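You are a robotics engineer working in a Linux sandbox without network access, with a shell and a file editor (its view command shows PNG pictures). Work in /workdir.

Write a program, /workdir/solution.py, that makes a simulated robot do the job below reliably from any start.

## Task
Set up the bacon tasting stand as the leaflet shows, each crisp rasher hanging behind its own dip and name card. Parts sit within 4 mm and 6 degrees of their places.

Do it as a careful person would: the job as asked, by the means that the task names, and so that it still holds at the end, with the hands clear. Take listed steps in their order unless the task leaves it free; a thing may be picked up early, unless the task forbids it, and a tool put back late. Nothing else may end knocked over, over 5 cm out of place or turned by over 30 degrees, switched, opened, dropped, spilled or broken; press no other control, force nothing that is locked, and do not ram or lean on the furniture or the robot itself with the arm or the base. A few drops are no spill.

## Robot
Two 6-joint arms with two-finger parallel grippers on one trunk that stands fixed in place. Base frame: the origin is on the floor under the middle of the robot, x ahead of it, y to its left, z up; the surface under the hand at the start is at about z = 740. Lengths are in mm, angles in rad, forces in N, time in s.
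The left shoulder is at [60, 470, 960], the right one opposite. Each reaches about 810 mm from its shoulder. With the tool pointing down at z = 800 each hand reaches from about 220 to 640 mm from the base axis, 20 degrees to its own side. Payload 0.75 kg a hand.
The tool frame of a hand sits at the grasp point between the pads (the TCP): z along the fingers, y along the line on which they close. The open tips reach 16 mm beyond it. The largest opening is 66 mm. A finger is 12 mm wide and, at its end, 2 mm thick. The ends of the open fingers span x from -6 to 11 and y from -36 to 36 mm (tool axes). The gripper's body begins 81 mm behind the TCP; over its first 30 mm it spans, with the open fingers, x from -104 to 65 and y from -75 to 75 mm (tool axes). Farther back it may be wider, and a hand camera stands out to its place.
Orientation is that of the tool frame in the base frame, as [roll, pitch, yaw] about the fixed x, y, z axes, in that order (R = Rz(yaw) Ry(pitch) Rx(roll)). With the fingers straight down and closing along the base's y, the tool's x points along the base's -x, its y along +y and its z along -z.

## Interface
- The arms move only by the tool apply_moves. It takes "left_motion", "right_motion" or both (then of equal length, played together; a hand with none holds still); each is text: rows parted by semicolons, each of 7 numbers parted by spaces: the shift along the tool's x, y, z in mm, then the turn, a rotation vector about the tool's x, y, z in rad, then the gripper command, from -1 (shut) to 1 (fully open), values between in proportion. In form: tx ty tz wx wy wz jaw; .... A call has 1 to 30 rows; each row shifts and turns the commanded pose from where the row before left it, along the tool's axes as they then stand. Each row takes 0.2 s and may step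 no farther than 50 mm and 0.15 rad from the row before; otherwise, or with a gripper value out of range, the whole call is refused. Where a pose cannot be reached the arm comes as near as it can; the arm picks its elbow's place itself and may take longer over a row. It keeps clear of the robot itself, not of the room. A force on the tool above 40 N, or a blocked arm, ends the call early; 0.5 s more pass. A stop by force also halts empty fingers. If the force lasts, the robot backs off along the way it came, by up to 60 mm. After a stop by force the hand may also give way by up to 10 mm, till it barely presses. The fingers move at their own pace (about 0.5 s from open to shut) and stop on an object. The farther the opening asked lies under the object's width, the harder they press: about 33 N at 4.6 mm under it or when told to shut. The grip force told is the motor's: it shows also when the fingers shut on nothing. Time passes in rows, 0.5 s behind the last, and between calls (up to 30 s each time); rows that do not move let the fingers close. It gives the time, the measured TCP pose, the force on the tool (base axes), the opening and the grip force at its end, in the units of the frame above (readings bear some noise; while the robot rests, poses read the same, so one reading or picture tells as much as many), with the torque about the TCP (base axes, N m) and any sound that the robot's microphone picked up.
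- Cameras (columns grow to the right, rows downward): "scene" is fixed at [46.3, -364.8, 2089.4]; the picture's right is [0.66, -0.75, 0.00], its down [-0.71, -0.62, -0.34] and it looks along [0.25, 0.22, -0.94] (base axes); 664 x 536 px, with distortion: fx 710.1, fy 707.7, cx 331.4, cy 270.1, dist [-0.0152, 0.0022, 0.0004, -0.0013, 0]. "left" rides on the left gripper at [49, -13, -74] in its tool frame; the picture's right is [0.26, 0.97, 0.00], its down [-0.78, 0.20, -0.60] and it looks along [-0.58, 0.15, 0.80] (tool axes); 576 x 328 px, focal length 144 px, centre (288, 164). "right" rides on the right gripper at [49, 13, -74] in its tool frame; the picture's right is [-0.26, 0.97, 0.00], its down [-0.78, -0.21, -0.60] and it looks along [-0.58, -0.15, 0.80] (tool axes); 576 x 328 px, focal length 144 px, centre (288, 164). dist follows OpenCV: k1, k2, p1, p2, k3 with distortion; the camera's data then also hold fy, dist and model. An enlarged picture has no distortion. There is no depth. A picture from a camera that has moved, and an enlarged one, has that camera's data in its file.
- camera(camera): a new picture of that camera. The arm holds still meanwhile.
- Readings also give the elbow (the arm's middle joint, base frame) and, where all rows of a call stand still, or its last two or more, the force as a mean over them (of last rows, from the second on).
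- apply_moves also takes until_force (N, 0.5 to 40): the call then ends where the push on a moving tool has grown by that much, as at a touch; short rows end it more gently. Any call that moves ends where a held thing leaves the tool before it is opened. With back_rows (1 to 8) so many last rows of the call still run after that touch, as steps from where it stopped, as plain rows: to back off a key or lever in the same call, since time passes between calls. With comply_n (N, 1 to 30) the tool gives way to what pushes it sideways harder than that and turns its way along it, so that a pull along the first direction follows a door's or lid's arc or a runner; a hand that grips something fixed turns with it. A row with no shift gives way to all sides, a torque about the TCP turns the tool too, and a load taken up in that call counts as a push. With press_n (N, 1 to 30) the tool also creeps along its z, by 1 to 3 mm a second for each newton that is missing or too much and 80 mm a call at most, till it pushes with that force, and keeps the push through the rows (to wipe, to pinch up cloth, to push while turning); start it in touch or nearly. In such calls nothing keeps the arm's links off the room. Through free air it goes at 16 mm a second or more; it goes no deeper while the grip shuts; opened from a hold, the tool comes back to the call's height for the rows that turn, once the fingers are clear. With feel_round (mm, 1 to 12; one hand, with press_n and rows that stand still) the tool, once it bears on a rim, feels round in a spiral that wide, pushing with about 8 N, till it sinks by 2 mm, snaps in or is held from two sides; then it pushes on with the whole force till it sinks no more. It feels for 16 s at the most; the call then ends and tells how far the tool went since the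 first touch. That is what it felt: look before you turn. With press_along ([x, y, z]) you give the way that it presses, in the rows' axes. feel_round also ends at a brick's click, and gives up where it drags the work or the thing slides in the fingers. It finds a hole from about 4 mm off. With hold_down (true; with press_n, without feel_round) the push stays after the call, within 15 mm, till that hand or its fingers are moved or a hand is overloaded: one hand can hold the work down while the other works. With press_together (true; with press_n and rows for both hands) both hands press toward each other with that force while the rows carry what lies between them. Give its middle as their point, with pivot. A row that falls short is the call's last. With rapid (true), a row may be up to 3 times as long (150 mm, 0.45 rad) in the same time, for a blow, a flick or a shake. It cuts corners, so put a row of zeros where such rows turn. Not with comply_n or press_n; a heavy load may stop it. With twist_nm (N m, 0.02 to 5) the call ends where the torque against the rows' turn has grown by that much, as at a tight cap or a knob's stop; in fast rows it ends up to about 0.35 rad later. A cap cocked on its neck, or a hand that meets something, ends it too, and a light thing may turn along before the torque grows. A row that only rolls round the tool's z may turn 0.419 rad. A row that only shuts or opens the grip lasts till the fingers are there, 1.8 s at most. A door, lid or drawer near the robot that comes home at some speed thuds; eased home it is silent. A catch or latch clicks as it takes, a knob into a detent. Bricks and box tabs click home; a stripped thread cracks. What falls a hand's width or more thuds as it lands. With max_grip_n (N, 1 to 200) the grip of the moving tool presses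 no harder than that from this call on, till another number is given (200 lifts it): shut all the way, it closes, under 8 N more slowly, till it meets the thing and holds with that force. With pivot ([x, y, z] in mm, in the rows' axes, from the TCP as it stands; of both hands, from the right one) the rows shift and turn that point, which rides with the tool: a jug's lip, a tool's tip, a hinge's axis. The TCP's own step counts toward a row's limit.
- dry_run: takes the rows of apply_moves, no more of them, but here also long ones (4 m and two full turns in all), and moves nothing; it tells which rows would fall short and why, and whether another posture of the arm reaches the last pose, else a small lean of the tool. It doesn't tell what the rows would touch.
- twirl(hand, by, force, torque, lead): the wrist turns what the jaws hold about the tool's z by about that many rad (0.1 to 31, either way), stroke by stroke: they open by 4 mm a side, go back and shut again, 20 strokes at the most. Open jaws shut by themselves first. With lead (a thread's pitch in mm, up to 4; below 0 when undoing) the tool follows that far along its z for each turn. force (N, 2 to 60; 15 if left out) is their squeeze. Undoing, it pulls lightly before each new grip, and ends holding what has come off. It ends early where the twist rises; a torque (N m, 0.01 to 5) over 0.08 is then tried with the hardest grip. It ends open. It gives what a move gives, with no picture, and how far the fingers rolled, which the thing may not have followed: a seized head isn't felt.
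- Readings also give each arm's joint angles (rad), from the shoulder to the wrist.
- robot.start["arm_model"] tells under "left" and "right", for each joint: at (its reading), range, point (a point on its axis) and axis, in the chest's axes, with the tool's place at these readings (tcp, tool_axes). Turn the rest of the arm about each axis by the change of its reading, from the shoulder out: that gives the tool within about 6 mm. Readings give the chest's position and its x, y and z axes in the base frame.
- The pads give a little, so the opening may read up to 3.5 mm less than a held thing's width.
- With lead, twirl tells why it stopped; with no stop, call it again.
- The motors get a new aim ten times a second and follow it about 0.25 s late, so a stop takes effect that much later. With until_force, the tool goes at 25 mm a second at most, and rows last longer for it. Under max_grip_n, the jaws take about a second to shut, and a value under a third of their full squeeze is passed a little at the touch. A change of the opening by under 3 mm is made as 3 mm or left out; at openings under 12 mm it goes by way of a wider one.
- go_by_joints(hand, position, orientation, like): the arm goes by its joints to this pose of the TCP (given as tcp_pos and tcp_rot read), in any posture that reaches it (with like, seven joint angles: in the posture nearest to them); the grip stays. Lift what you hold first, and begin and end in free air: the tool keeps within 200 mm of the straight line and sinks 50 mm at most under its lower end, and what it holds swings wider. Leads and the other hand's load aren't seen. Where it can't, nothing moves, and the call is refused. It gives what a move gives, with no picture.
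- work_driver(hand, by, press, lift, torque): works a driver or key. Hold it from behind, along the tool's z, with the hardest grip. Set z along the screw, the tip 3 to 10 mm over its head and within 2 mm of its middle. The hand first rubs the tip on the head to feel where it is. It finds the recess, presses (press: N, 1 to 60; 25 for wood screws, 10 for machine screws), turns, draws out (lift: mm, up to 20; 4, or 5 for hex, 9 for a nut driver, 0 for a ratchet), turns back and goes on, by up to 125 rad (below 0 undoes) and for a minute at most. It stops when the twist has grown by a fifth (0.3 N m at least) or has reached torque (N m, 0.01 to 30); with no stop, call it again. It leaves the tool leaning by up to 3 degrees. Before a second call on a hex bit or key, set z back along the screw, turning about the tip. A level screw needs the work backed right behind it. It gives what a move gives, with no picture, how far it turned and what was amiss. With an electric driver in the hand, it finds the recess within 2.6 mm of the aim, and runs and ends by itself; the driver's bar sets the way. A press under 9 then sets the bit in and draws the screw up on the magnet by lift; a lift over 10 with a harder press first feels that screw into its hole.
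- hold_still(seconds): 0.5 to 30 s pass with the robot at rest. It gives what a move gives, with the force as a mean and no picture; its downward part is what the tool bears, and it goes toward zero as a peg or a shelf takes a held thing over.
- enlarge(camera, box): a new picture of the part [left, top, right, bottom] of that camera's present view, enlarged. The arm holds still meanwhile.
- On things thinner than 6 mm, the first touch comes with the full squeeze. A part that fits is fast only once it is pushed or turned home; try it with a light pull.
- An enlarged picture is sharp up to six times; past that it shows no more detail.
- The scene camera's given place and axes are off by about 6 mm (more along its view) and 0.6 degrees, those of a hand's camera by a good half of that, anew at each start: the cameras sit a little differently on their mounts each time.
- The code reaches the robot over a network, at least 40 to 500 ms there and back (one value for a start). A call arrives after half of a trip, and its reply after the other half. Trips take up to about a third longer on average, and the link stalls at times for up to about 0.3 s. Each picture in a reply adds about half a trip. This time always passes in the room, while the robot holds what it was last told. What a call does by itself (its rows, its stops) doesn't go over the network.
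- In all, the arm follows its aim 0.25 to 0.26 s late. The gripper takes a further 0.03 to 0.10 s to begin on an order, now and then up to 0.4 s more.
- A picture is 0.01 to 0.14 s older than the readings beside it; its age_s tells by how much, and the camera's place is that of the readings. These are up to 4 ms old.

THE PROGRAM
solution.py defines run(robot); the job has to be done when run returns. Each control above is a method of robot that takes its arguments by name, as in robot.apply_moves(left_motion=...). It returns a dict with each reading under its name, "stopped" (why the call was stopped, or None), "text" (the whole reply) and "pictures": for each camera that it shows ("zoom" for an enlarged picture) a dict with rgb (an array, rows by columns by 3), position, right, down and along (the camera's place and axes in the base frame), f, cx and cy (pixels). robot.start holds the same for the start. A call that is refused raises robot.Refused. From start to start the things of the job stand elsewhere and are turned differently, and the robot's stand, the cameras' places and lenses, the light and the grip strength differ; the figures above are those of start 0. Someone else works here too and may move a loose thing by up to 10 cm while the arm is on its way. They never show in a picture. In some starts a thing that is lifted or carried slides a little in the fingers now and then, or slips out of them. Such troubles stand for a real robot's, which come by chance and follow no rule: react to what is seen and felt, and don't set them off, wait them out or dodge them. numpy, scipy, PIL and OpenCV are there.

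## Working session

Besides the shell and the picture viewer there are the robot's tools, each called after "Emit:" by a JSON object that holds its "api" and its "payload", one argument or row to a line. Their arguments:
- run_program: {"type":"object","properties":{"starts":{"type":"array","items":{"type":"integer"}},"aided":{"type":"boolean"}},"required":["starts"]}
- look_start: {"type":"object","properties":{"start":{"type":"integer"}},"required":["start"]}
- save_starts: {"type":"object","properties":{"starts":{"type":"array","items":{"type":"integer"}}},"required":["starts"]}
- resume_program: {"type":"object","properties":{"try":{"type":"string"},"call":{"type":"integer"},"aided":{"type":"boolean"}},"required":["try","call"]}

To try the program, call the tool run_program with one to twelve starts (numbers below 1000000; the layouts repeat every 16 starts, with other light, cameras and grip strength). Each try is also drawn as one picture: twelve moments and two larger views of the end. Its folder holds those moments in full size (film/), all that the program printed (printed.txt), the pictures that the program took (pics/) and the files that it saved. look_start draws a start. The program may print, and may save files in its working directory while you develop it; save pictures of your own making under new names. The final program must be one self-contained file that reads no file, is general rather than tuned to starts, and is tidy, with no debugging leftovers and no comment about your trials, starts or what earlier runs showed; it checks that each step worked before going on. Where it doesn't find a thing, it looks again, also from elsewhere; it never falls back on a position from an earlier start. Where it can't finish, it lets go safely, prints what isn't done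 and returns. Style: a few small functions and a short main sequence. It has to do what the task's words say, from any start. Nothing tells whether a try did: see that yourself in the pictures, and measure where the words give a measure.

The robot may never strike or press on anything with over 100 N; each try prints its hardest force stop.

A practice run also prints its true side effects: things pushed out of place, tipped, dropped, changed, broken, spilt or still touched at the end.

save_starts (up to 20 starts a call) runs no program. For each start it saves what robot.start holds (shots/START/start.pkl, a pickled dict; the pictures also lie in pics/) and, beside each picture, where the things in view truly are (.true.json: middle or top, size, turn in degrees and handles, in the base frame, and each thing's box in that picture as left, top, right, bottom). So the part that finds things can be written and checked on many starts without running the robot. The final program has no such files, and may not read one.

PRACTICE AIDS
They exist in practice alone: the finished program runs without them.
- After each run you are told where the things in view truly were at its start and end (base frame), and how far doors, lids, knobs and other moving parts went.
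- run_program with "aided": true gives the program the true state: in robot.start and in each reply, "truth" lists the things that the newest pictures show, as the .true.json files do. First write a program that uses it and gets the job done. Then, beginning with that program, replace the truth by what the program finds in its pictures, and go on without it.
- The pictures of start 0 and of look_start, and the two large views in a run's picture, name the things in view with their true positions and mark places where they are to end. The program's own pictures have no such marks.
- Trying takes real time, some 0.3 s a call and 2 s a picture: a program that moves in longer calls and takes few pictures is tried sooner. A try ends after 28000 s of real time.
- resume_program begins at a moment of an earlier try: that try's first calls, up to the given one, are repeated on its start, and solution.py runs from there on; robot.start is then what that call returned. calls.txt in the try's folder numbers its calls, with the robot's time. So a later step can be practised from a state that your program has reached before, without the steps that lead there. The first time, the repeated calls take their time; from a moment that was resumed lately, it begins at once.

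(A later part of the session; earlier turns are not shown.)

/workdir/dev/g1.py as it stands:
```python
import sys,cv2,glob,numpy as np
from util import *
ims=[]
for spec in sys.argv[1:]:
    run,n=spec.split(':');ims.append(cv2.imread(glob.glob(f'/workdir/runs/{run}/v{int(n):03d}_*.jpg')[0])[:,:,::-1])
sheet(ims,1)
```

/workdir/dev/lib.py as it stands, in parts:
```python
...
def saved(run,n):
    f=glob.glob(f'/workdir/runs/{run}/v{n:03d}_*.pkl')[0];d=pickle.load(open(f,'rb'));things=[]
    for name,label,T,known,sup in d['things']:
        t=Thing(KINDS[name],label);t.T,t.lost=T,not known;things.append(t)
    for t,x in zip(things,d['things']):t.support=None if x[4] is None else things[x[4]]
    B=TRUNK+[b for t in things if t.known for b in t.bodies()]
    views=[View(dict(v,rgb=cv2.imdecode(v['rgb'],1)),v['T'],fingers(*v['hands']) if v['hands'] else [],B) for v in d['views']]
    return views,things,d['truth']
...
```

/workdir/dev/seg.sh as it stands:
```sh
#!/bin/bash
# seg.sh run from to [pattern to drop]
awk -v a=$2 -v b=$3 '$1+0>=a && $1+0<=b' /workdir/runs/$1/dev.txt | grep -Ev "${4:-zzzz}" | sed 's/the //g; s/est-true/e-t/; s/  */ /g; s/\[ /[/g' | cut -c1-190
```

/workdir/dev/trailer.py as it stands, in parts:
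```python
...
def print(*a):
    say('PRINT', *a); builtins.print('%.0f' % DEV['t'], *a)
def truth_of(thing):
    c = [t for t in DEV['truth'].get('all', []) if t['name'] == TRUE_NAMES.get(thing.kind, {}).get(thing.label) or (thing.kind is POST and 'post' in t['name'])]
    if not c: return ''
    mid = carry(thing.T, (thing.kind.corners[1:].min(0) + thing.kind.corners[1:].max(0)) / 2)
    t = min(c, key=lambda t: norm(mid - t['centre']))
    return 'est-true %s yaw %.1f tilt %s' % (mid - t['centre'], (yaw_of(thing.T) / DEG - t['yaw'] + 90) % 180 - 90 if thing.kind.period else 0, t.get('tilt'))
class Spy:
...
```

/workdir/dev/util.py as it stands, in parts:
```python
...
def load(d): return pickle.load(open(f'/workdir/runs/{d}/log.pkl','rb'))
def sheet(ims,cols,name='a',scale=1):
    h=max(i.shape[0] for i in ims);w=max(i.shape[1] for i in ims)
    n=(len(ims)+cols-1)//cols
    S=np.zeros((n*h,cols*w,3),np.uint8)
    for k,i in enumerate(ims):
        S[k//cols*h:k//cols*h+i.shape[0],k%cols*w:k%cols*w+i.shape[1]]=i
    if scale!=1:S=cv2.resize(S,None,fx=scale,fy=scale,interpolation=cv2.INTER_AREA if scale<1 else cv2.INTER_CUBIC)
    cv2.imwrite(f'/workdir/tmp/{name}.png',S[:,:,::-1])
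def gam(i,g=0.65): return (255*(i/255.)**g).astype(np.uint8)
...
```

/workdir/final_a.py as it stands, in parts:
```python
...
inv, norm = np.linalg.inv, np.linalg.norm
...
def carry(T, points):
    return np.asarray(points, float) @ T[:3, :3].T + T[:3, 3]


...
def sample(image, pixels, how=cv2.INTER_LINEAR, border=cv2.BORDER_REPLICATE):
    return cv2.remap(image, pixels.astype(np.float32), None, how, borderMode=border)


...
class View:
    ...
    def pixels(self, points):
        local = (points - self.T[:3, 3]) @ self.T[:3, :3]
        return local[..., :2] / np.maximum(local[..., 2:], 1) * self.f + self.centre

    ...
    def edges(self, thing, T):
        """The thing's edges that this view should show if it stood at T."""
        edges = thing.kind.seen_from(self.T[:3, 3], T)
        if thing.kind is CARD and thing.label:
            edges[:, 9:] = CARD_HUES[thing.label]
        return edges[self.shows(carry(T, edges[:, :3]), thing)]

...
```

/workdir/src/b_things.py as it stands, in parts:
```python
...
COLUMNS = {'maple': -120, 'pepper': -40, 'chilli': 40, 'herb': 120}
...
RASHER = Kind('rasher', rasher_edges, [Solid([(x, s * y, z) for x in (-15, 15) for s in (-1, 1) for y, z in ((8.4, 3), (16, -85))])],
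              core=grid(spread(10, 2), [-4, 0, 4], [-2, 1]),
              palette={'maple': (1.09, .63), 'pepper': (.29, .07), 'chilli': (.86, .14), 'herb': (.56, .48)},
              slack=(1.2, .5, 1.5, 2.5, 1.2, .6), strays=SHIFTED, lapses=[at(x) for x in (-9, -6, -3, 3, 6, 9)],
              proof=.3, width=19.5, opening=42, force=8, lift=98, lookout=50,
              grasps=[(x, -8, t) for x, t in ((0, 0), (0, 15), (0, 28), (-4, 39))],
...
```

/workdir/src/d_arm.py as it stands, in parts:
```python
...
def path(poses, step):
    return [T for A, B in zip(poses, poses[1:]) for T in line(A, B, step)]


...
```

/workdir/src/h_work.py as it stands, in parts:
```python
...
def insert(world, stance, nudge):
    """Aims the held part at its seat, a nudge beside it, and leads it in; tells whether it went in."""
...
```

```bash
cd /workdir/dev && grep -n "TAKE the pepper rasher" ../runs/036_start103/dev.txt; awk '/TAKE the maple rasher/{f=1} f' ../runs/036_start103/dev.txt | sed 's/the //g; s/est-true/e-t/; s/  */ /g; s/\[ /[/g' | cut -c1-170 | head -120
```

```text
534:1398.2 #577 TAKE the pepper rasher right corner 0 tilt 28 lean 0 slope 0.0 cost 2.7 at [ 477.8 -441.7  855.9] on the rack cpu 114
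1339.2 #552 TAKE maple rasher right corner 0 tilt 39 lean 5 slope 0.1 cost 5.3 at [594.9 -409.1 856.8] on rack cpu 111
1343.0 #553 move z 893 miss [1.1 -2.8 0.1] [-0.3 -0.3 -0.2] strain -0.12
1345.2 #554 move z 864 miss [-2.3 0.9 -1.3] [0. 0.3 0.2] strain -0.06
1347.0 #555 move z 864 miss [-0.3 -0.6 -3.5] [-0.2 0.3 -0.1] strain -0.06
1348.8 #556 move z 864 miss [0.4 0.7 -1.7] [0.3 0. -0.1] strain -0.06
1356.7 #558 move z 962 miss [-1.8 0.9 -2.1] [-0. 0.2 0.1] strain -0.31
1356.7 #558 PUT maple rasher right corner 0 tilt 39 lean 0 slope 0.4 cost 5.0 at [516.4 21.4 912. ] on stand
1365.5 #562 fit maple rasher 0.72 [0.8 -1.2 2.4] [0.5 2.6 -1. ]
1365.5 #562 fit maple rasher 0.74 [-0.1 -1.5 3.9] [0.3 2.7 -1.2]
1365.5 #562 hold gap 20.3 e-t [-1.8 2.9 -0.8] yaw 2.0 tilt 5
1365.5 #562 fit stand 0.93 [0. 0. -0.4] [0.1 -0. 0. ]
1365.5 #562 aim e-t [1.5 4.5 -0.4] yaw 0.9 tilt 0 v058_aim_maple_rasher
1373.5 #564 move z 922 miss [0.5 -1.6 1.7] [-0.4 -0.1 0.1] strain -0.22
1375.2 #565 move z 922 miss [-0.7 1.3 3.5] [-0.2 -0.3 0.2] strain -0.22
1377.0 #566 move z 922 miss [0.4 1.9 5.5] [0.4 -0.2 -0.1] strain -0.22
1378.9 #567 move z 922 miss [1.2 1.3 3.1] [0.3 -0.6 0. ] strain -0.22
1381.0 #568 insert True 0 (array([0.6, 0.4, 0.3]), 'gap', 19.9)
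1382.8 #569 move z 918 miss [-0.4 -0.1 0.2] [-0. 0.1 0.1] strain -0.22
1387.3 #571 move z 947 miss [0.1 -0.9 -4.4] [-0.3 0.3 0.1] strain -0.21
1390.1 #572 move z 997 miss [2.3 -1.6 0.1] [-0.1 -0.2 -0.4] strain -0.20
1390.1 #574 fit stand 0.91 [1.1 0. 0.5] [0.1 0.2 -0.1]
1390.1 #574 fit maple rasher 0.63 [-1. 0.5 0.8] [2.6 0.9 0.1]
1390.1 #574 inspect maple rasher v059_inspect_maple_rasher e-t [0.9 6.1 1.4] yaw 1.9 tilt 0 off [-1. 0.5 0.8] lean 2.8
1398.2 #577 fit rack 0.76 [0.2 -0.2 -0.1] [-0. -0.3 0.3]
1398.2 #577 fit pepper rasher 0.79 [-1.4 -0.5 0. ] [-2.2 0. -0.3]
1398.2 #577 inspect pepper rasher v060_inspect_pepper_rasher e-t [7.1 2. -0.1] yaw 0.1 tilt 0 off [382.4 -46.3 -54.8] lean 2.4
1398.2 #577 TAKE pepper rasher right corner 0 tilt 28 lean 0 slope 0.0 cost 2.7 at [477.8 -441.7 855.9] on rack cpu 114
1402.0 #578 move z 893 miss [-2.7 1.5 -2.5] [0.2 0.6 0.1] strain -0.20
1404.2 #579 move z 863 miss [1.6 1.3 -1. ] [0.1 0. 0.2] strain -0.10
1406.0 #580 move z 863 miss [1. 1.5 -0.1] [0.1 -0.1 0.2] strain -0.10
1407.8 #581 move z 863 miss [-0.3 0.3 -1. ] [0.1 0.2 -0.1] strain -0.10
1415.7 #583 move z 961 miss [-1. -0.6 -2.1] [-0.2 0.1 0.2] strain -0.42
1415.7 #583 PUT pepper rasher right corner 0 tilt 28 lean 0 slope 0.4 cost 3.0 at [517.6 -59.7 912.2] on stand
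1424.5 #587 fit pepper rasher 0.64 [0.2 -0.1 -0.6] [-0.4 -0.2 -0.2]
1424.5 #587 fit pepper rasher 0.64 [-1. -1. 1.3] [1.5 -0.9 -1.3]
1424.5 #587 hold gap 19.9 e-t [-1.3 5. 0.1] yaw 1.2 tilt 2
1424.5 #587 fit stand 0.87 [1.2 -0. 0.5] [0. 0. -0.1]
1424.5 #587 aim e-t [1.2 3.6 0.5] yaw 0.8 tilt 0 v061_aim_pepper_rasher
1432.2 #589 move z 922 miss [1.4 1.3 -2.1] [-0.1 -0.2 -0.2] strain -0.38
1433.9 #590 move z 922 miss [-1.7 -0.2 0.8] [-0.2 0.2 0.1] strain -0.38
1435.7 #591 move z 922 miss [2.3 0.6 3.7] [0.5 -0.6 -0.1] strain -0.38
1437.6 #592 move z 922 miss [1.3 -0.6 0.5] [-0.2 0. -0. ] strain -0.38
1439.8 #593 insert True 0 (array([2.5, -0. , 2.1]), 'gap', 19.9)
1441.5 #594 move z 920 miss [0.2 -0.2 -0.1] [-0.1 -0.1 0. ] strain -0.38
1445.4 #596 move z 950 miss [0.4 1.1 0.3] [0.1 -0.4 -0. ] strain -0.29
1448.0 #597 move z 1000 miss [-0.3 -0.1 0.2] [-0. 0. -0.] strain -0.20
1448.0 #599 fit stand 0.83 [0.7 -0.2 0.4] [0.1 0. -0. ]
1448.0 #599 fit pepper rasher 0.67 [1.6 1.3 -0.3] [0.3 -0.4 -0.3]
1448.0 #599 inspect pepper rasher v062_inspect_pepper_rasher e-t [1. 4.8 0.2] yaw 0.6 tilt 0 off [1.6 1.3 -0.3] lean 0.5
1455.2 #602 fit rack 0.78 [-1.9 0.6 -1.7] [-0.1 -0.4 0.3]
1455.2 #602 fit chilli rasher 0.77 [0.5 -0.9 0.7] [-1.6 -0.6 0.2]
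1455.2 #602 inspect chilli rasher v063_inspect_chilli_rasher e-t [6.8 4.5 -0.9] yaw 0.7 tilt 0 off [256.2 133.4 -57.4] lean 1.9
1455.2 #602 TAKE chilli rasher right corner 0 tilt 28 lean 0 slope 0.0 cost 1.3 at [655.1 -392.8 854.3] on rack cpu 116
1459.1 #603 move z 892 miss [0.8 0.3 -1.4] [0.2 -0. 0.1] strain -0.49
1461.3 #604 move z 862 miss [-0.9 2.2 -1.2] [0.1 0.3 0.1] strain -0.41
1463.0 #605 move z 862 miss [1. 0.2 -0. ] [0.1 -0.2 0.2] strain -0.41
1471.2 #607 move z 960 miss [1.3 -0.3 -1.8] [-0. 0. 0.2] strain -0.63
1471.2 #607 PUT chilli rasher right corner 0 tilt 28 lean 0 slope 0.0 cost 1.8 at [518.6 -139.4 912.4] on stand
1477.6 #610 fit chilli rasher 0.69 [-1.3 -0.5 -1.8] [1.5 -1.6 -1.1]
1477.6 #610 fit chilli rasher 0.70 [-2.3 -0.9 -0.4] [1.9 -2.6 -1.1]
1477.6 #610 hold gap 19.9 e-t [1.4 4.4 -0.3] yaw 1.9 tilt 3
1477.6 #610 fit stand 0.86 [1. -0.1 -0.1] [-0. 0. -0.]
1477.6 #610 aim e-t [1.2 3.6 -0.1] yaw 0.8 tilt 0 v064_aim_chilli_rasher
1485.1 #612 move z 921 miss [-0.4 -1.5 1. ] [-0. 0.2 -0. ] strain -0.52
1486.9 #613 move z 921 miss [0.9 -0.8 -0.2] [-0. 0. -0.1] strain -0.52
1488.6 #614 move z 921 miss [0.5 -0.6 -1.4] [-0.2 -0.4 -0.1] strain -0.52
1490.4 #615 move z 921 miss [-1.1 -0.2 -0.1] [-0.1 0.1 0.1] strain -0.52
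1492.3 #616 insert True 0 (array([-0.1, 0.1, 0.4]), 'gap', 19.9)
1494.0 #617 move z 917 miss [0. 0. 0.3] [0. 0. 0.] strain -0.52
1498.8 #619 move z 949 miss [1.4 -0.2 -0.9] [-0.3 -0.3 0.1] strain -0.54
1501.7 #620 move z 999 miss [-1. -0.2 -1.2] [-0.1 0.1 0.1] strain -0.42
1501.7 #622 fit stand 0.88 [0.4 0.4 -0.2] [-0.1 0. 0. ]
1501.7 #622 fit chilli rasher 0.64 [1.9 1.5 0.9] [-1.9 0.7 -0.8]
1501.7 #622 inspect chilli rasher v065_inspect_chilli_rasher e-t [2.4 4.6 0.7] yaw 0.1 tilt 0 off [1.9 1.5 0.9] lean 2.0
1508.8 #625 fit rack 0.84 [0.3 0.2 -2.5] [-0. -0. 0.2]
1508.8 #625 fit herb rasher 0.65 [-1.9 -0.8 1.4] [3.6 -0.8 1.2]
1508.8 #625 inspect herb rasher v066_inspect_herb_rasher e-t [5.8 7.2 -1. ] yaw 1.5 tilt 0 off [207.6 12.2 -56.7] lean 3.6
1508.8 #625 TAKE herb rasher right corner 0 tilt 0 lean 0 slope 0.0 cost 0.4 at [537.6 -425.1 853.5] on rack cpu 118
1512.6 #626 move z 894 miss [-2. -0.1 1. ] [0.1 0.2 -0. ] strain -0.67
1514.8 #627 move z 863 miss [1.5 0.8 0. ] [0.3 -0. -0.1] strain -0.63
1516.5 #628 move z 863 miss [1.3 0.2 -0.4] [0.1 -0.1 -0. ] strain -0.63
1524.6 #630 move z 961 miss [-0.7 -0.7 -2.7] [-0.1 0. 0. ] strain -0.66
1524.6 #630 PUT herb rasher right corner 0 tilt 0 lean 0 slope 0.0 cost 1.4 at [520.5 -219. 911.7] on stand
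1530.6 #633 fit herb rasher 0.71 [-0.1 -0.9 -1.2] [1. 0.6 -0.9]
1530.6 #633 fit herb rasher 0.74 [0.8 -0.7 -2.4] [1.1 2.7 -0.9]
1530.6 #633 hold gap 19.9 e-t [1.6 5.1 0.1] yaw 2.9 tilt 2
1530.6 #633 fit stand 0.83 [0.5 -0.4 -0. ] [-0.1 0. 0. ]
1530.6 #633 aim e-t [0.7 4.1 0.1] yaw 0.9 tilt 0 v067_aim_herb_rasher
1538.1 #635 move z 922 miss [0.7 0.2 -0.8] [0.1 -0.2 0.2] strain -0.52
1539.9 #636 move z 922 miss [-0. 0.1 -0.5] [0.1 0.1 -0.1] strain -0.52
1541.9 #637 insert True 0 (array([-0.5, -1.4, -0.3]), 'gap', 19.9)
1543.7 #638 move z 918 miss [0.1 0.1 0.1] [0. -0. -0.] strain -0.52
1547.6 #640 move z 951 miss [-0.8 -0.1 0.9] [0.2 -0. -0.2] strain -0.47
1550.2 #641 move z 1001 miss [1.2 -0.2 0.8] [-0.1 -0.1 0.1] strain -0.28
1550.2 #643 fit stand 0.88 [0.2 -0.1 -0.3] [-0. -0.1 -0. ]
1550.2 #643 fit herb rasher 0.52 [0.2 -0.4 -0. ] [-1.2 -0.1 -0.4]
1550.2 #643 inspect herb rasher v068_inspect_herb_rasher e-t [1.7 7.9 -0.3] yaw 2.4 tilt 0 off [0.2 -0.4 -0. ] lean 1.2
1562.2 #647 fit stand 0.98 [-0. 0. -0.] [-0. -0. -0.]
1562.2 #647 fit maple cup 0.92 [-0.3 0.3 0.2] [0.1 0.3 0. ]
1562.2 #647 fit pepper cup 0.96 [0.5 1.1 0.1] [0. 0.1 0. ]
1562.2 #647 fit chilli cup 0.96 [0.6 -0.6 -0. ] [0.3 0.1 0. ]
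1562.2 #647 fit herb cup 0.96 [-0.1 0.2 0.2] [0.3 -0. -0. ]
1562.2 #647 fit maple card 0.81 [-0.3 0.1 0.1] [-1.1 0. 0.3]
1562.2 #647 fit pepper card 0.87 [1. 0.4 0.1] [0.1 -0. 0.1]
1562.2 #647 fit chilli card 0.91 [-0.9 -0.2 0.1] [-0.9 0.4 0.1]
1562.2 #647 fit herb card 0.84 [0.6 -0.2 0.1] [-1. -0.2 -0.1]
1562.2 #647 fit rail 0.91 [-0.3 -0.8 -0. ] [-1.2 -0. -0. ]
1562.2 #647 fit maple rasher 0.54 [-1.3 0.5 0.1] [0.8 -0.1 -1.2]
1562.2 #647 fit pepper rasher 0.65 [1.7 0.5 0.1] [-1.1 0.5 0.6]
1562.2 #647 fit chilli rasher 0.71 [1.8 -0.9 0.2] [-1. 0.9 -0.3]
1562.2 #647 fit herb rasher 0.50 [0.6 -0.6 -0.1] [0.3 0.5 -1.4]
1562.2 #647 REVIEW v069_review amiss ['pepper rasher', 'herb rasher'] stand [0. 0. 0.] 
 rail off [0. 0. 0.] lean 1.2 true [0. 0. 0.]/0 
 maple rasher off [-1. 1.4 0.1] lean 1.4 true [0. 1. 0.]/0 
 pepper rasher off [2.5 1.3 0.1] lean 1.2 true [2. 1. 0.]/0 
 chilli rasher off [2. -0.1 0.2] lean 1.3 true [1. -1. 0.]/0 
 herb rasher off [3.1 0. 0. ] lean 0.3 true [3. -0. 0.]/0
1577.5 #651 fit stand 0.89 [0.4 0.4 0.3] [-0. 0. 0.2]
1577.5 #651 inspect pepper rasher v070_inspect_pepper_rasher e-t [0.6 4.8 0.4] yaw 0.6 tilt 0 off [2.5 1.3 0.1] lean 1.2
1577.5 #651 ADJUST pepper rasher off [2.5 1.3 0.1] lean 1.2
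```

```bash
cd /workdir/dev && cat ../runs/035_start103/pics/587_zoom.json; echo; cat > t_off.py <<'E'
from lib import *
import json
np.set_printoptions(precision=1,suppress=True)
def pic(run,n):
    f=glob.glob(f'/workdir/runs/{run}/pics/{n:03d}_*.png')[0];d=json.load(open(f[:-3]+'json'));d['rgb']=cv2.imread(f)[:,:,::-1];return d
E
python - <<'E'
import pickle,sys
sys.path.insert(0,'/workdir/dev')
from lib import *
for n in (58,61,64,67):
    views,things,truth=saved('036_start103',n)
    print([t for t in truth if 'rasher' in t['name'] and t['centre'][2]>900])
E
```

```text
{"position": [508.0, -186.8, 1065.1], "right": [-0.9519, 0.2688, 0.1473], "down": [0.2513, 0.4097, 0.877], "along": [0.1754, 0.8718, -0.4575], "f": 289.8, "cx": 303.1, "cy": 287.4, "age_s": 0.044}
[{'name': 'crisp maple rasher', 'centre': [525.0, -24.0, 968.0], 'size': [30.0, 34.0, 88.0], 'yaw': 89.0, 'tilt': 5, 'foot_top_z': [923.0, 1013.0]}]
[{'name': 'crisp pepper rasher', 'centre': [521.0, -107.0, 971.0], 'size': [30.0, 34.0, 88.0], 'yaw': 90.0, 'tilt': 2, 'foot_top_z': [926.0, 1015.0]}]
[{'name': 'crisp chilli rasher', 'centre': [521.0, -145.0, 972.0], 'size': [30.0, 34.0, 88.0], 'yaw': 89.0, 'tilt': 3, 'foot_top_z': [927.0, 1017.0]}]
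[{'name': 'crisp herb rasher', 'centre': [521.0, -226.0, 971.0], 'size': [30.0, 34.0, 88.0], 'yaw': 89.0, 'tilt': 2, 'foot_top_z': [927.0, 1016.0]}]
```

```bash
cd /workdir/dev && python - <<'E'
from lib import *
ims=[]
a=cv2.resize(gam(cv2.imread('/workdir/runs/035_start103/pics/587_zoom.png')[:,:,::-1])[20:260,130:440],None,fx=2.8,fy=2.8,interpolation=cv2.INTER_CUBIC)
views,things,truth=saved('036_start103',61)
part=next(t for t in things if t.kind is RASHER and t.label=='pepper')
v=views[1];im=cv2.resize(gam(np.clip(v.rgb,0,255)),None,fx=2.8,fy=2.8,interpolation=cv2.INTER_CUBIC)
for p in v.pixels(np.vstack([carry(part.T,v.edges(part,part.T)[:,:3]),carry(part.T,RASHER.corners[1:])])):cv2.circle(im,tuple(((p+.5)*2.8).astype(int)),2,(0,255,0),-1)
sheet([a,im[56:728,364:1232]],2)
E
```

```text
(no output)
```

View /workdir/tmp/a.png

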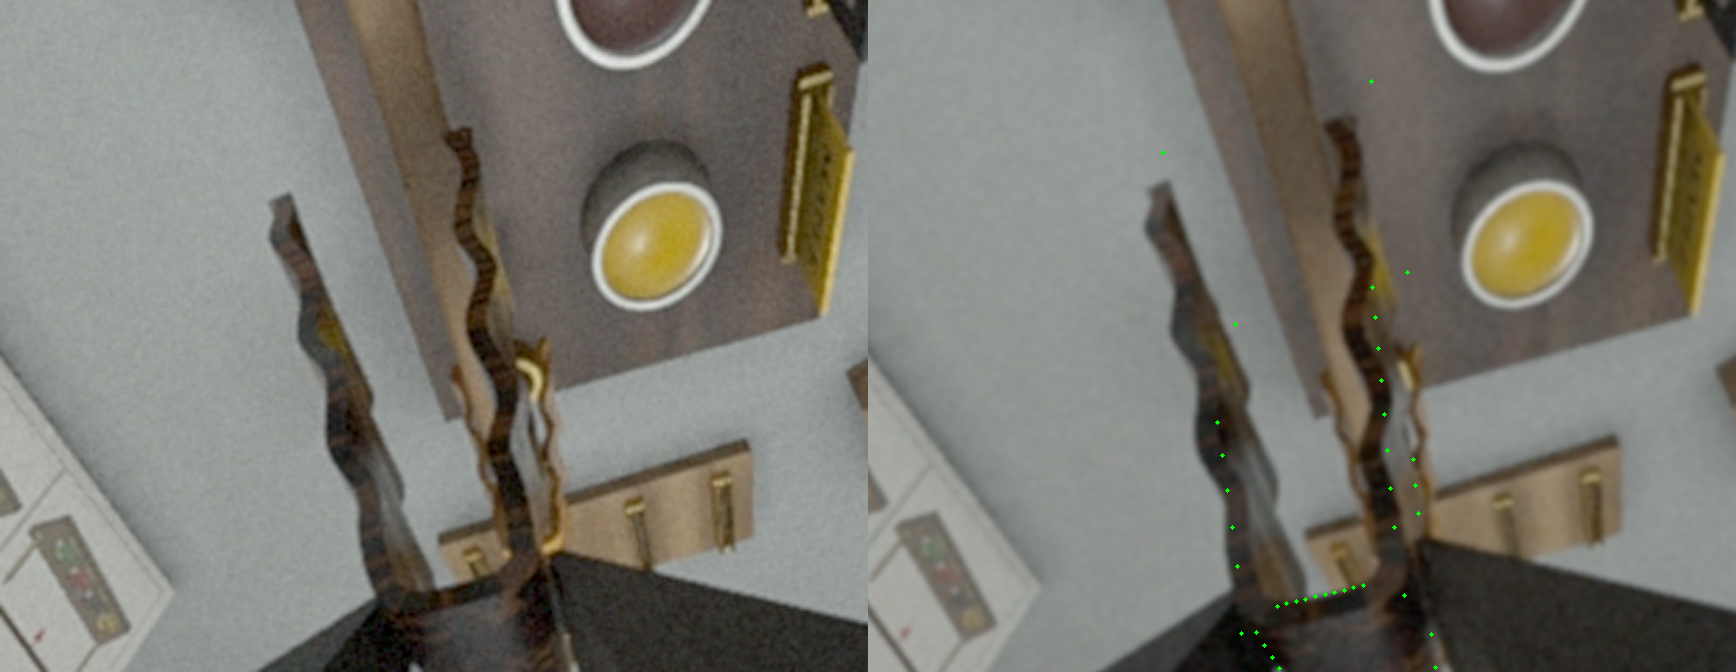

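```bash
cd /workdir/dev && cat > t_rs.py <<'E'
from lib import *
import re,os,sys
ims=[]
def rectify(v,T,s=4):
    end=np.sign(carry(inv(T),v.T[:3,3])[0])
    Y,Z=np.meshgrid(np.arange(-24,24,1/s),np.arange(8,-96,-1/s))
    P=np.stack([0*Y+15*end,Y*end,Z],-1).reshape(-1,3)
    im=gam(np.clip(sample(v.rgb,v.pixels(carry(T,P)).reshape(*Y.shape,2),cv2.INTER_CUBIC),0,255),.6)
    for z in range(0,-91,-10):
        for y in (-15,-10,0,10,15):cv2.circle(im,((y+24)*s,(8-z)*s),1,(0,255,0),-1)
    return im
runs=sorted(glob.glob('/workdir/runs/03[346]_*'))[-9:]
rows=[]
for fl in COLUMNS:
    k=0
    for run in runs:
        fs=sorted(glob.glob(f'{run}/v*_aim_{fl}_rasher.pkl'))
        if not fs or k>=9:continue
        views,things,truth=saved(os.path.basename(run),int(os.path.basename(fs[0])[1:4]))
        part=next(t for t in things if t.kind is RASHER and t.label==fl)
        im=rectify(views[1],part.T);cv2.putText(im,run[-3:],(2,12),0,.45,(255,255,0),1);ims.append(im);k+=1
    ims+=[ims[-1]*0]*(9-k)
sheet(ims,9)
E
python t_rs.py
```

```text
(no output)
```

View /workdir/tmp/a.png

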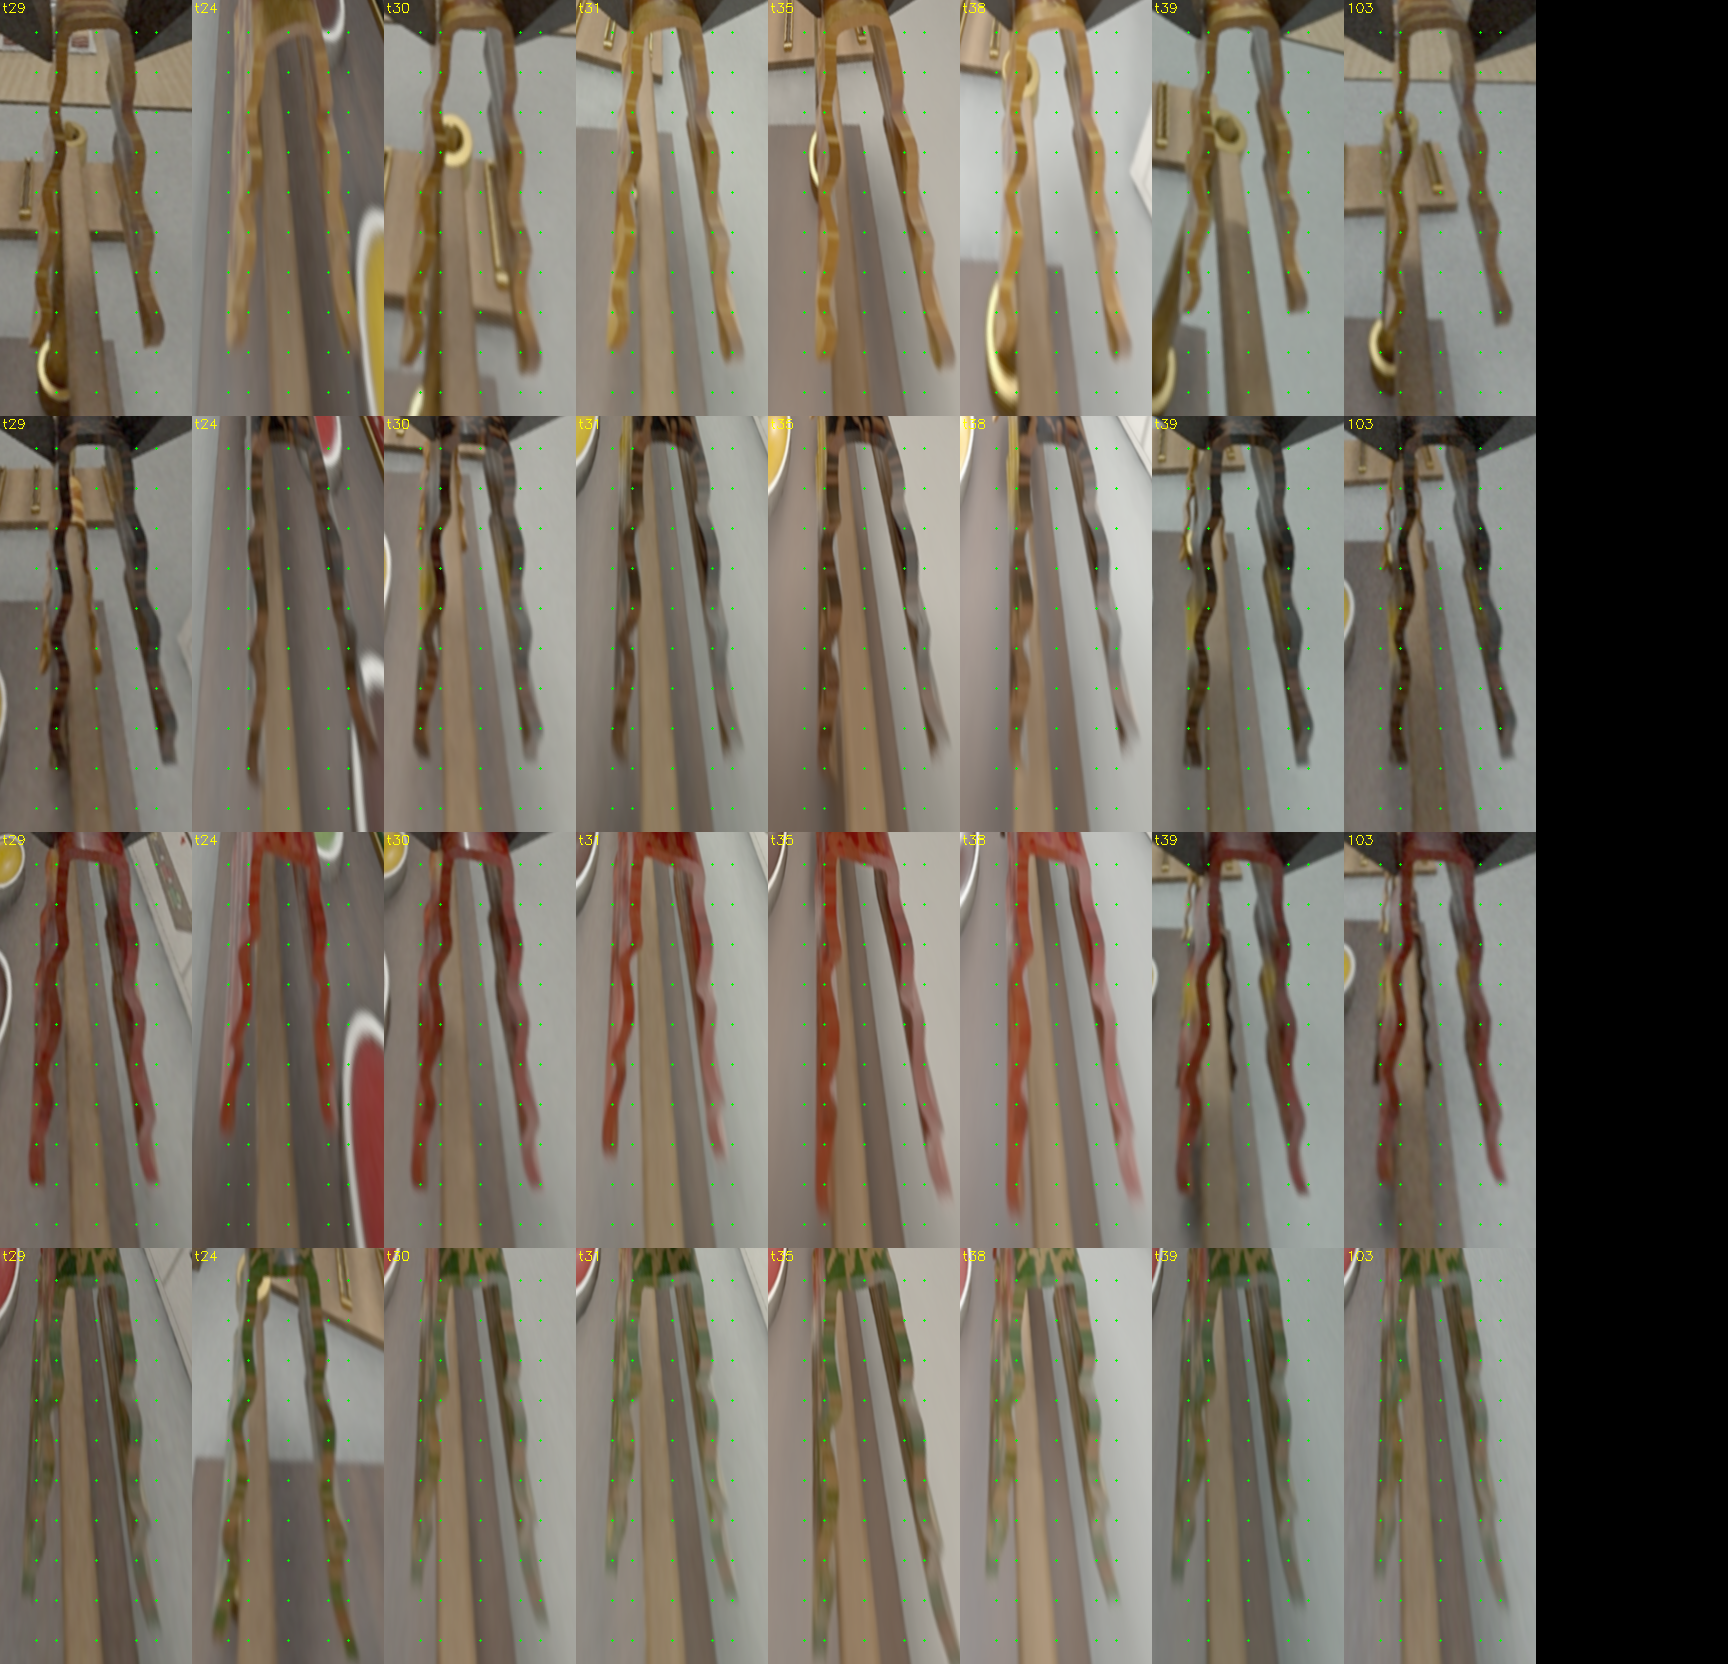

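```bash
cd /workdir/dev && awk '/TAKE the maple card/{f=1} f' ../runs/036_start104/dev.txt | awk '$1+0<1290' | grep -E "TAKE|PUT|insert|PRINT|inspect|hold|REPLY|SURVEY|ADJUST" | sed 's/the //g; s/est-true/e-t/; s/  */ /g; s/\[ /[/g' | cut -c1-150
```

```text
 769.0 #287 TAKE maple card left corner 0 tilt 40 lean 0 slope 0.0 cost 1.9 at [546.8 121. 751.1] on card holder cpu 104
 782.9 #293 PUT maple card left corner -28 tilt 40 lean 0 slope 0.0 cost 3.3 at [560.7 -35.8 762. ] on stand
 787.1 #296 hold gap 0.9 e-t [1.5 -4.9 -0.3] yaw -0.5 tilt 0
 799.2 #300 insert True 0 (array([0.5, -0.8, 0.7]), 'gap', 0.9)
 807.8 #306 inspect maple card v024_inspect_maple_card e-t [1.5 -4.7 -0.1] yaw -0.7 tilt 0 off [240.7 -0.8 0. ] lean 0.4
 841.8 #314 inspect maple card v025_inspect_maple_card e-t [1.5 -5.6 0.3] yaw -0.9 tilt 0 off [241. -0.2 -0.1] lean 0.9
 841.8 #314 TAKE maple card right corner 0 tilt 15 lean 12 slope 0.2 cost 7.1 at [560.5 -36.7 762.4] on stand cpu 106
 858.0 #321 PUT maple card right corner -28 tilt 15 lean 0 slope 0.0 cost 2.8 at [620.4 -269.1 760.7] on stand
 863.6 #324 hold gap 0.9 e-t [0.2 -5.7 1.9] yaw -0.3 tilt 1
 881.9 #331 insert True 0 (array([0.3, 0.1, 1.2]), 'gap', 0.9)
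 890.0 #337 inspect maple card v027_inspect_maple_card e-t [-1. -5.3 0.6] yaw -0.9 tilt 0 off [-0.8 -0.4 -0.2] lean 0.3
 900.4 #341 fit card holder 0.73 [1.6 -1.5 -2.4] [-0.1 -0.1 -0. ]
 900.4 #341 inspect pepper card v028_inspect_pepper_card e-t [4.2 -2.9 -1.5] yaw -0.9 tilt 0 off [344.8 56.9 -11.4] lean 0.2
 900.4 #341 TAKE pepper card right corner 0 tilt 40 lean 0 slope 0.0 cost 3.4 at [452.3 127.2 749.6] on card holder cpu 108
 914.4 #347 PUT pepper card right corner 28 tilt 40 lean 0 slope 0.0 cost 3.9 at [596.9 -191.4 762.7] on stand
 923.0 #351 hold gap 0.9 e-t [0.1 -4.2 -0.6] yaw -0.8 tilt 0
 941.2 #358 insert True 0 (array([-0.2, 2.2, -0.3]), 'gap', 0.9)
 949.5 #364 inspect pepper card v030_inspect_pepper_card e-t [0.7 -5.6 0.6] yaw -1.1 tilt 0 off [0.7 0.1 0.5] lean 0.3
 977.2 #370 fit card holder 0.84 [0.9 -1.9 0.1] [0.1 0.2 0.1]
 977.2 #370 inspect chilli card v031_inspect_chilli_card e-t [3.8 -4.4 0.3] yaw -1.1 tilt 0 off [249.2 11.6 -8.8] lean 0.2
 977.2 #370 TAKE chilli card left corner 0 tilt 0 lean 0 slope 0.0 cost 0.6 at [500.6 123.8 752.1] on card holder cpu 111
 987.3 #374 PUT chilli card left corner -28 tilt 0 lean 0 slope 0.0 cost 0.5 at [452.7 126.3 752.1] on card holder
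 990.3 #377 hold gap 0.9 e-t [3.1 -4.2 0.1] yaw -1.0 tilt 0
 990.3 #377 fit card holder 0.79 [0.7 -2.3 0.3] [0.6 -0.1 0.2]
1000.2 #380 insert False 0 (array([2.2, -4.2, 12.1]), 'gap', 0.9)
1005.0 #384 hold gap 0.9 e-t [3.2 -3.6 -0.3] yaw -1.0 tilt 1
1005.0 #384 fit card holder 0.78 [0.6 -2.2 0. ] [0.5 -0. 0.2]
1013.3 #386 insert False 1.5 (array([2.7, -1. , 11.8]), 'gap', 0.9)
1018.0 #390 hold gap 0.9 e-t [3.6 -3.9 -0.6] yaw -1.1 tilt 1
1018.0 #390 fit card holder 0.77 [0.6 -2.1 0.1] [0.6 -0.1 0.1]
1028.1 #393 insert True -1.5 (array([0.2, -1.2, 0. ]), 'gap', 0.9)
1036.2 #399 fit card holder 0.76 [1.5 -2.4 -0.2] [0.2 0.1 -0.1]
1036.2 #399 inspect chilli card v035_inspect_chilli_card e-t [3.7 -4.2 0.2] yaw -1.0 tilt 0 off [263.5 56.7 -8.9] lean 0.4
1068.1 #406 fit card holder 0.54 [2.5 1.3 -1.6] [-0.2 0.2 -0.2]
1068.1 #406 inspect chilli card v036_inspect_chilli_card e-t [5.4 -2.2 -1.4] yaw -0.6 tilt 0 off [265. 54.1 -10.5] lean 0.8
1068.1 #406 TAKE chilli card right corner 0 tilt 40 lean 0 slope 0.0 cost 3.6 at [449.6 128.3 750.4] on card holder cpu 113
1084.0 #413 PUT chilli card right corner 28 tilt 40 lean 2 slope 0.0 cost 4.3 at [576.4 -114.1 761.9] on stand
1090.6 #416 hold gap 0.9 e-t [0.9 -4.1 -0.8] yaw 0.5 tilt 1
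1102.8 #420 insert False 0 (array([4.7, 0.9, 3.4]), 'gap', 0.9)
1107.8 #424 hold gap 0.9 e-t [1. -3.6 -0.8] yaw -0.6 tilt 3
1125.4 #431 insert True 1.5 (array([-0.5, 0.7, -0.5]), 'gap', 0.9)
1133.6 #437 inspect chilli card v039_inspect_chilli_card e-t [1.6 -5.2 0.5] yaw -0.9 tilt 0 off [-1. -0.4 -0.3] lean 0.2
1160.8 #443 fit card holder 0.48 [-0.2 1.4 -0.7] [1.2 0.9 -0.9]
1160.8 #443 inspect herb card v040_inspect_herb_card e-t [0.3 -3.8 -0.9] yaw -4.4 tilt 0 off [197.6 107.1 -11.7] lean 3.1
1160.8 #443 TAKE herb card left corner 0 tilt 40 lean 0 slope 0.0 cost 1.8 at [401.4 128.2 751.3] on card holder cpu 116
1173.4 #448 PUT herb card left corner -28 tilt 40 lean 0 slope 0.0 cost 3.0 at [555.8 -37. 762.9] on stand
1178.7 #451 hold gap 0.9 e-t [1.8 -4.9 -0.3] yaw -1.0 tilt 3
1194.3 #457 insert True 0 (array([2.6, 0.1, 1.3]), 'gap', 0.9)
1203.5 #463 inspect herb card v042_inspect_herb_card e-t [0.2 -1.9 1.4] yaw 0.2 tilt 0 off [0.3 -5.7 -1.1] lean 0.5
1210.4 #466 inspect herb card v043_inspect_herb_card e-t [1. -2.9 0.8] yaw -0.0 tilt 0 off [0.5 -5. -1.6] lean 1.1
1210.4 #466 TAKE herb card left corner 0 tilt 40 lean 0 slope 0.0 cost 3.1 at [559.5 -33.5 764.5] on stand cpu 118
1222.4 #471 PUT herb card left corner -28 tilt 40 lean 0 slope 0.0 cost 3.1 at [559.5 -33.5 764.5] on stand
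1225.0 #474 hold gap 0.9 e-t [1.3 -3.6 1. ] yaw -0.4 tilt 1
1237.0 #478 insert True 0 (array([0.6, 0.1, -0.3]), 'gap', 0.9)
1245.6 #484 inspect herb card v045_inspect_herb_card e-t [-33.9 -11.8 44.4] yaw -1.4 tilt 90 off [0. 0. 0.] lean 0.0
1245.6 #484 PRINT herb card is not where it was
1263.4 #491 SURVEY v046_survey lost [] 
1283.4 #496 inspect herb card v047_inspect_herb_card e-t [-36.8 -13.8 43.1] yaw -0.9 tilt 90 off [0. 0. -0.] lean 0.0
1283.4 #496 PRINT herb card is not where it was
```

```bash
cd /workdir/dev && ./seg.sh 036_start104 1160 1247 | cut -c1-170; python g1.py 036_start104:41 036_start104:42 036_start104:43
```

```text
1160.8 #443 fit card holder 0.48 [-0.2 1.4 -0.7] [1.2 0.9 -0.9]
1160.8 #443 fit herb card 0.62 [-1.2 -0.8 -0.3] [1.6 -0.4 -2.6]
1160.8 #443 inspect herb card v040_inspect_herb_card e-t [0.3 -3.8 -0.9] yaw -4.4 tilt 0 off [197.6 107.1 -11.7] lean 3.1
1160.8 #443 TAKE herb card left corner 0 tilt 40 lean 0 slope 0.0 cost 1.8 at [401.4 128.2 751.3] on card holder cpu 116
1164.8 #444 move z 827 miss [-0.4 -0.6 -0.6] [-0.1 -0. 0. ] strain -0.54
1167.1 #445 move z 796 miss [-1.1 1.4 -1.3] [0.3 0. -0.1] strain -0.50
1169.0 #446 move z 796 miss [-1.2 0.6 -0.1] [0.1 0.1 -0.2] strain -0.50
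1173.4 #448 move z 820 miss [0.2 0. 0.3] [-0.1 -0.2 -0.3] strain -0.53
1173.4 #448 PUT herb card left corner -28 tilt 40 lean 0 slope 0.0 cost 3.0 at [555.8 -37. 762.9] on stand
1178.7 #451 fit herb card 0.93 [0.7 0.2 0. ] [-0.1 0.4 0.1]
1178.7 #451 hold gap 0.9 e-t [1.8 -4.9 -0.3] yaw -1.0 tilt 3
1178.7 #451 fit stand 0.34 [2.4 -0.9 2.4] [0.9 -0.5 -0.3]
1178.7 #451 aim e-t [3.9 -0.1 2.3] yaw -2.0 tilt 0 v041_aim_herb_card
1184.3 #453 move z 823 miss [1.2 0.8 -1.1] [0.2 -0.1 0.2] strain -0.13
1186.2 #454 move z 823 miss [-0.3 0.8 -1.2] [0. 0.1 0.1] strain -0.13
1188.0 #455 move z 823 miss [-0.1 0.8 0.3] [0.2 0.2 0.1] strain -0.13
1194.3 #457 move z 807 miss [2.6 0.1 3.8] [-0.1 -0.3 -0. ] strain -0.03
1194.3 #457 insert True 0 (array([2.6, 0.1, 1.3]), 'gap', 0.9)
1196.2 #458 move z 811 miss [1.1 -1.8 5.7] [-0.1 -0.2 -0.3] strain -0.03
1201.1 #460 move z 841 miss [1.5 0.1 0.3] [0.2 -0.1 0.1] strain -0.10
1203.5 #461 move z 841 miss [-0.1 -1.2 1. ] [-0.3 -0.1 -0. ] strain -0.20
1203.5 #463 fit stand 0.39 [4.1 2. 2.6] [0.3 -0.5 0.2]
1203.5 #463 fit herb card 0.46 [-2.6 3.8 0.5] [11.3 -0.2 -0.1]
1203.5 #463 inspect herb card v042_inspect_herb_card e-t [0.2 -1.9 1.4] yaw 0.2 tilt 0 off [0.3 -5.7 -1.1] lean 0.5
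1210.4 #466 fit stand 0.37 [2.5 0.6 2.5] [0.4 -0.6 -0.2]
1210.4 #466 fit herb card 0.38 [-3.6 0.6 2. ] [2.8 -1.1 1. ]
1210.4 #466 inspect herb card v043_inspect_herb_card e-t [1. -2.9 0.8] yaw -0.0 tilt 0 off [0.5 -5. -1.6] lean 1.1
1210.4 #466 TAKE herb card left corner 0 tilt 40 lean 0 slope 0.0 cost 3.1 at [559.5 -33.5 764.5] on stand cpu 118
1213.9 #467 move z 839 miss [0.8 1.3 -0.4] [0.2 0.2 -0.3] strain -0.10
1216.1 #468 move z 807 miss [1.9 -1. 2.7] [-0.1 -0.3 0.2] strain -0.04
1218.0 #469 move z 807 miss [0.2 0.1 -0.7] [-0. -0.2 0. ] strain -0.04
1222.4 #471 move z 831 miss [1.8 -0.8 1.7] [-0.2 -0.5 0.2] strain -0.07
1222.4 #471 PUT herb card left corner -28 tilt 40 lean 0 slope 0.0 cost 3.1 at [559.5 -33.5 764.5] on stand
1225.0 #474 fit herb card 0.94 [-1.1 -0.1 -0.1] [0.2 -0.4 -0.2]
1225.0 #474 hold gap 0.9 e-t [1.3 -3.6 1. ] yaw -0.4 tilt 1
1225.0 #474 fit stand 0.42 [2.7 -1.6 2.8] [0.8 -0. 0.1]
1225.0 #474 aim e-t [5.4 0.1 3.7] yaw -1.7 tilt 0 v044_aim_herb_card
1230.5 #476 move z 821 miss [0.4 0. 0.2] [-0.1 -0.1 0.2] strain -0.13
1237.0 #478 move z 805 miss [0.6 0.1 2.2] [-0.2 0.1 0.2] strain -0.04
1237.0 #478 insert True 0 (array([0.6, 0.1, -0.3]), 'gap', 0.9)
1238.8 #479 move z 808 miss [-1.5 0.4 -0.5] [0.2 0.2 -0.3] strain -0.04
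1243.3 #481 move z 841 miss [-0. -0.4 0.7] [-0.2 -0. 0. ] strain -0.10
1245.6 #482 move z 841 miss [0.1 0.8 0.1] [-0. -0.1 -0. ] strain -0.20
1245.6 #484 fit stand 0.39 [2.9 3.2 1.4] [0.4 -0.3 0.3]
1245.6 #484 fit herb card 0.32 [-1. 2.5 -0.2] [-4.1 0. 0.1]
1245.6 #484 inspect herb card v045_inspect_herb_card e-t [-33.9 -11.8 44.4] yaw -1.4 tilt 90 off [0. 0. 0.] lean 0.0
1245.6 #484 PRINT herb card is not where it was
```

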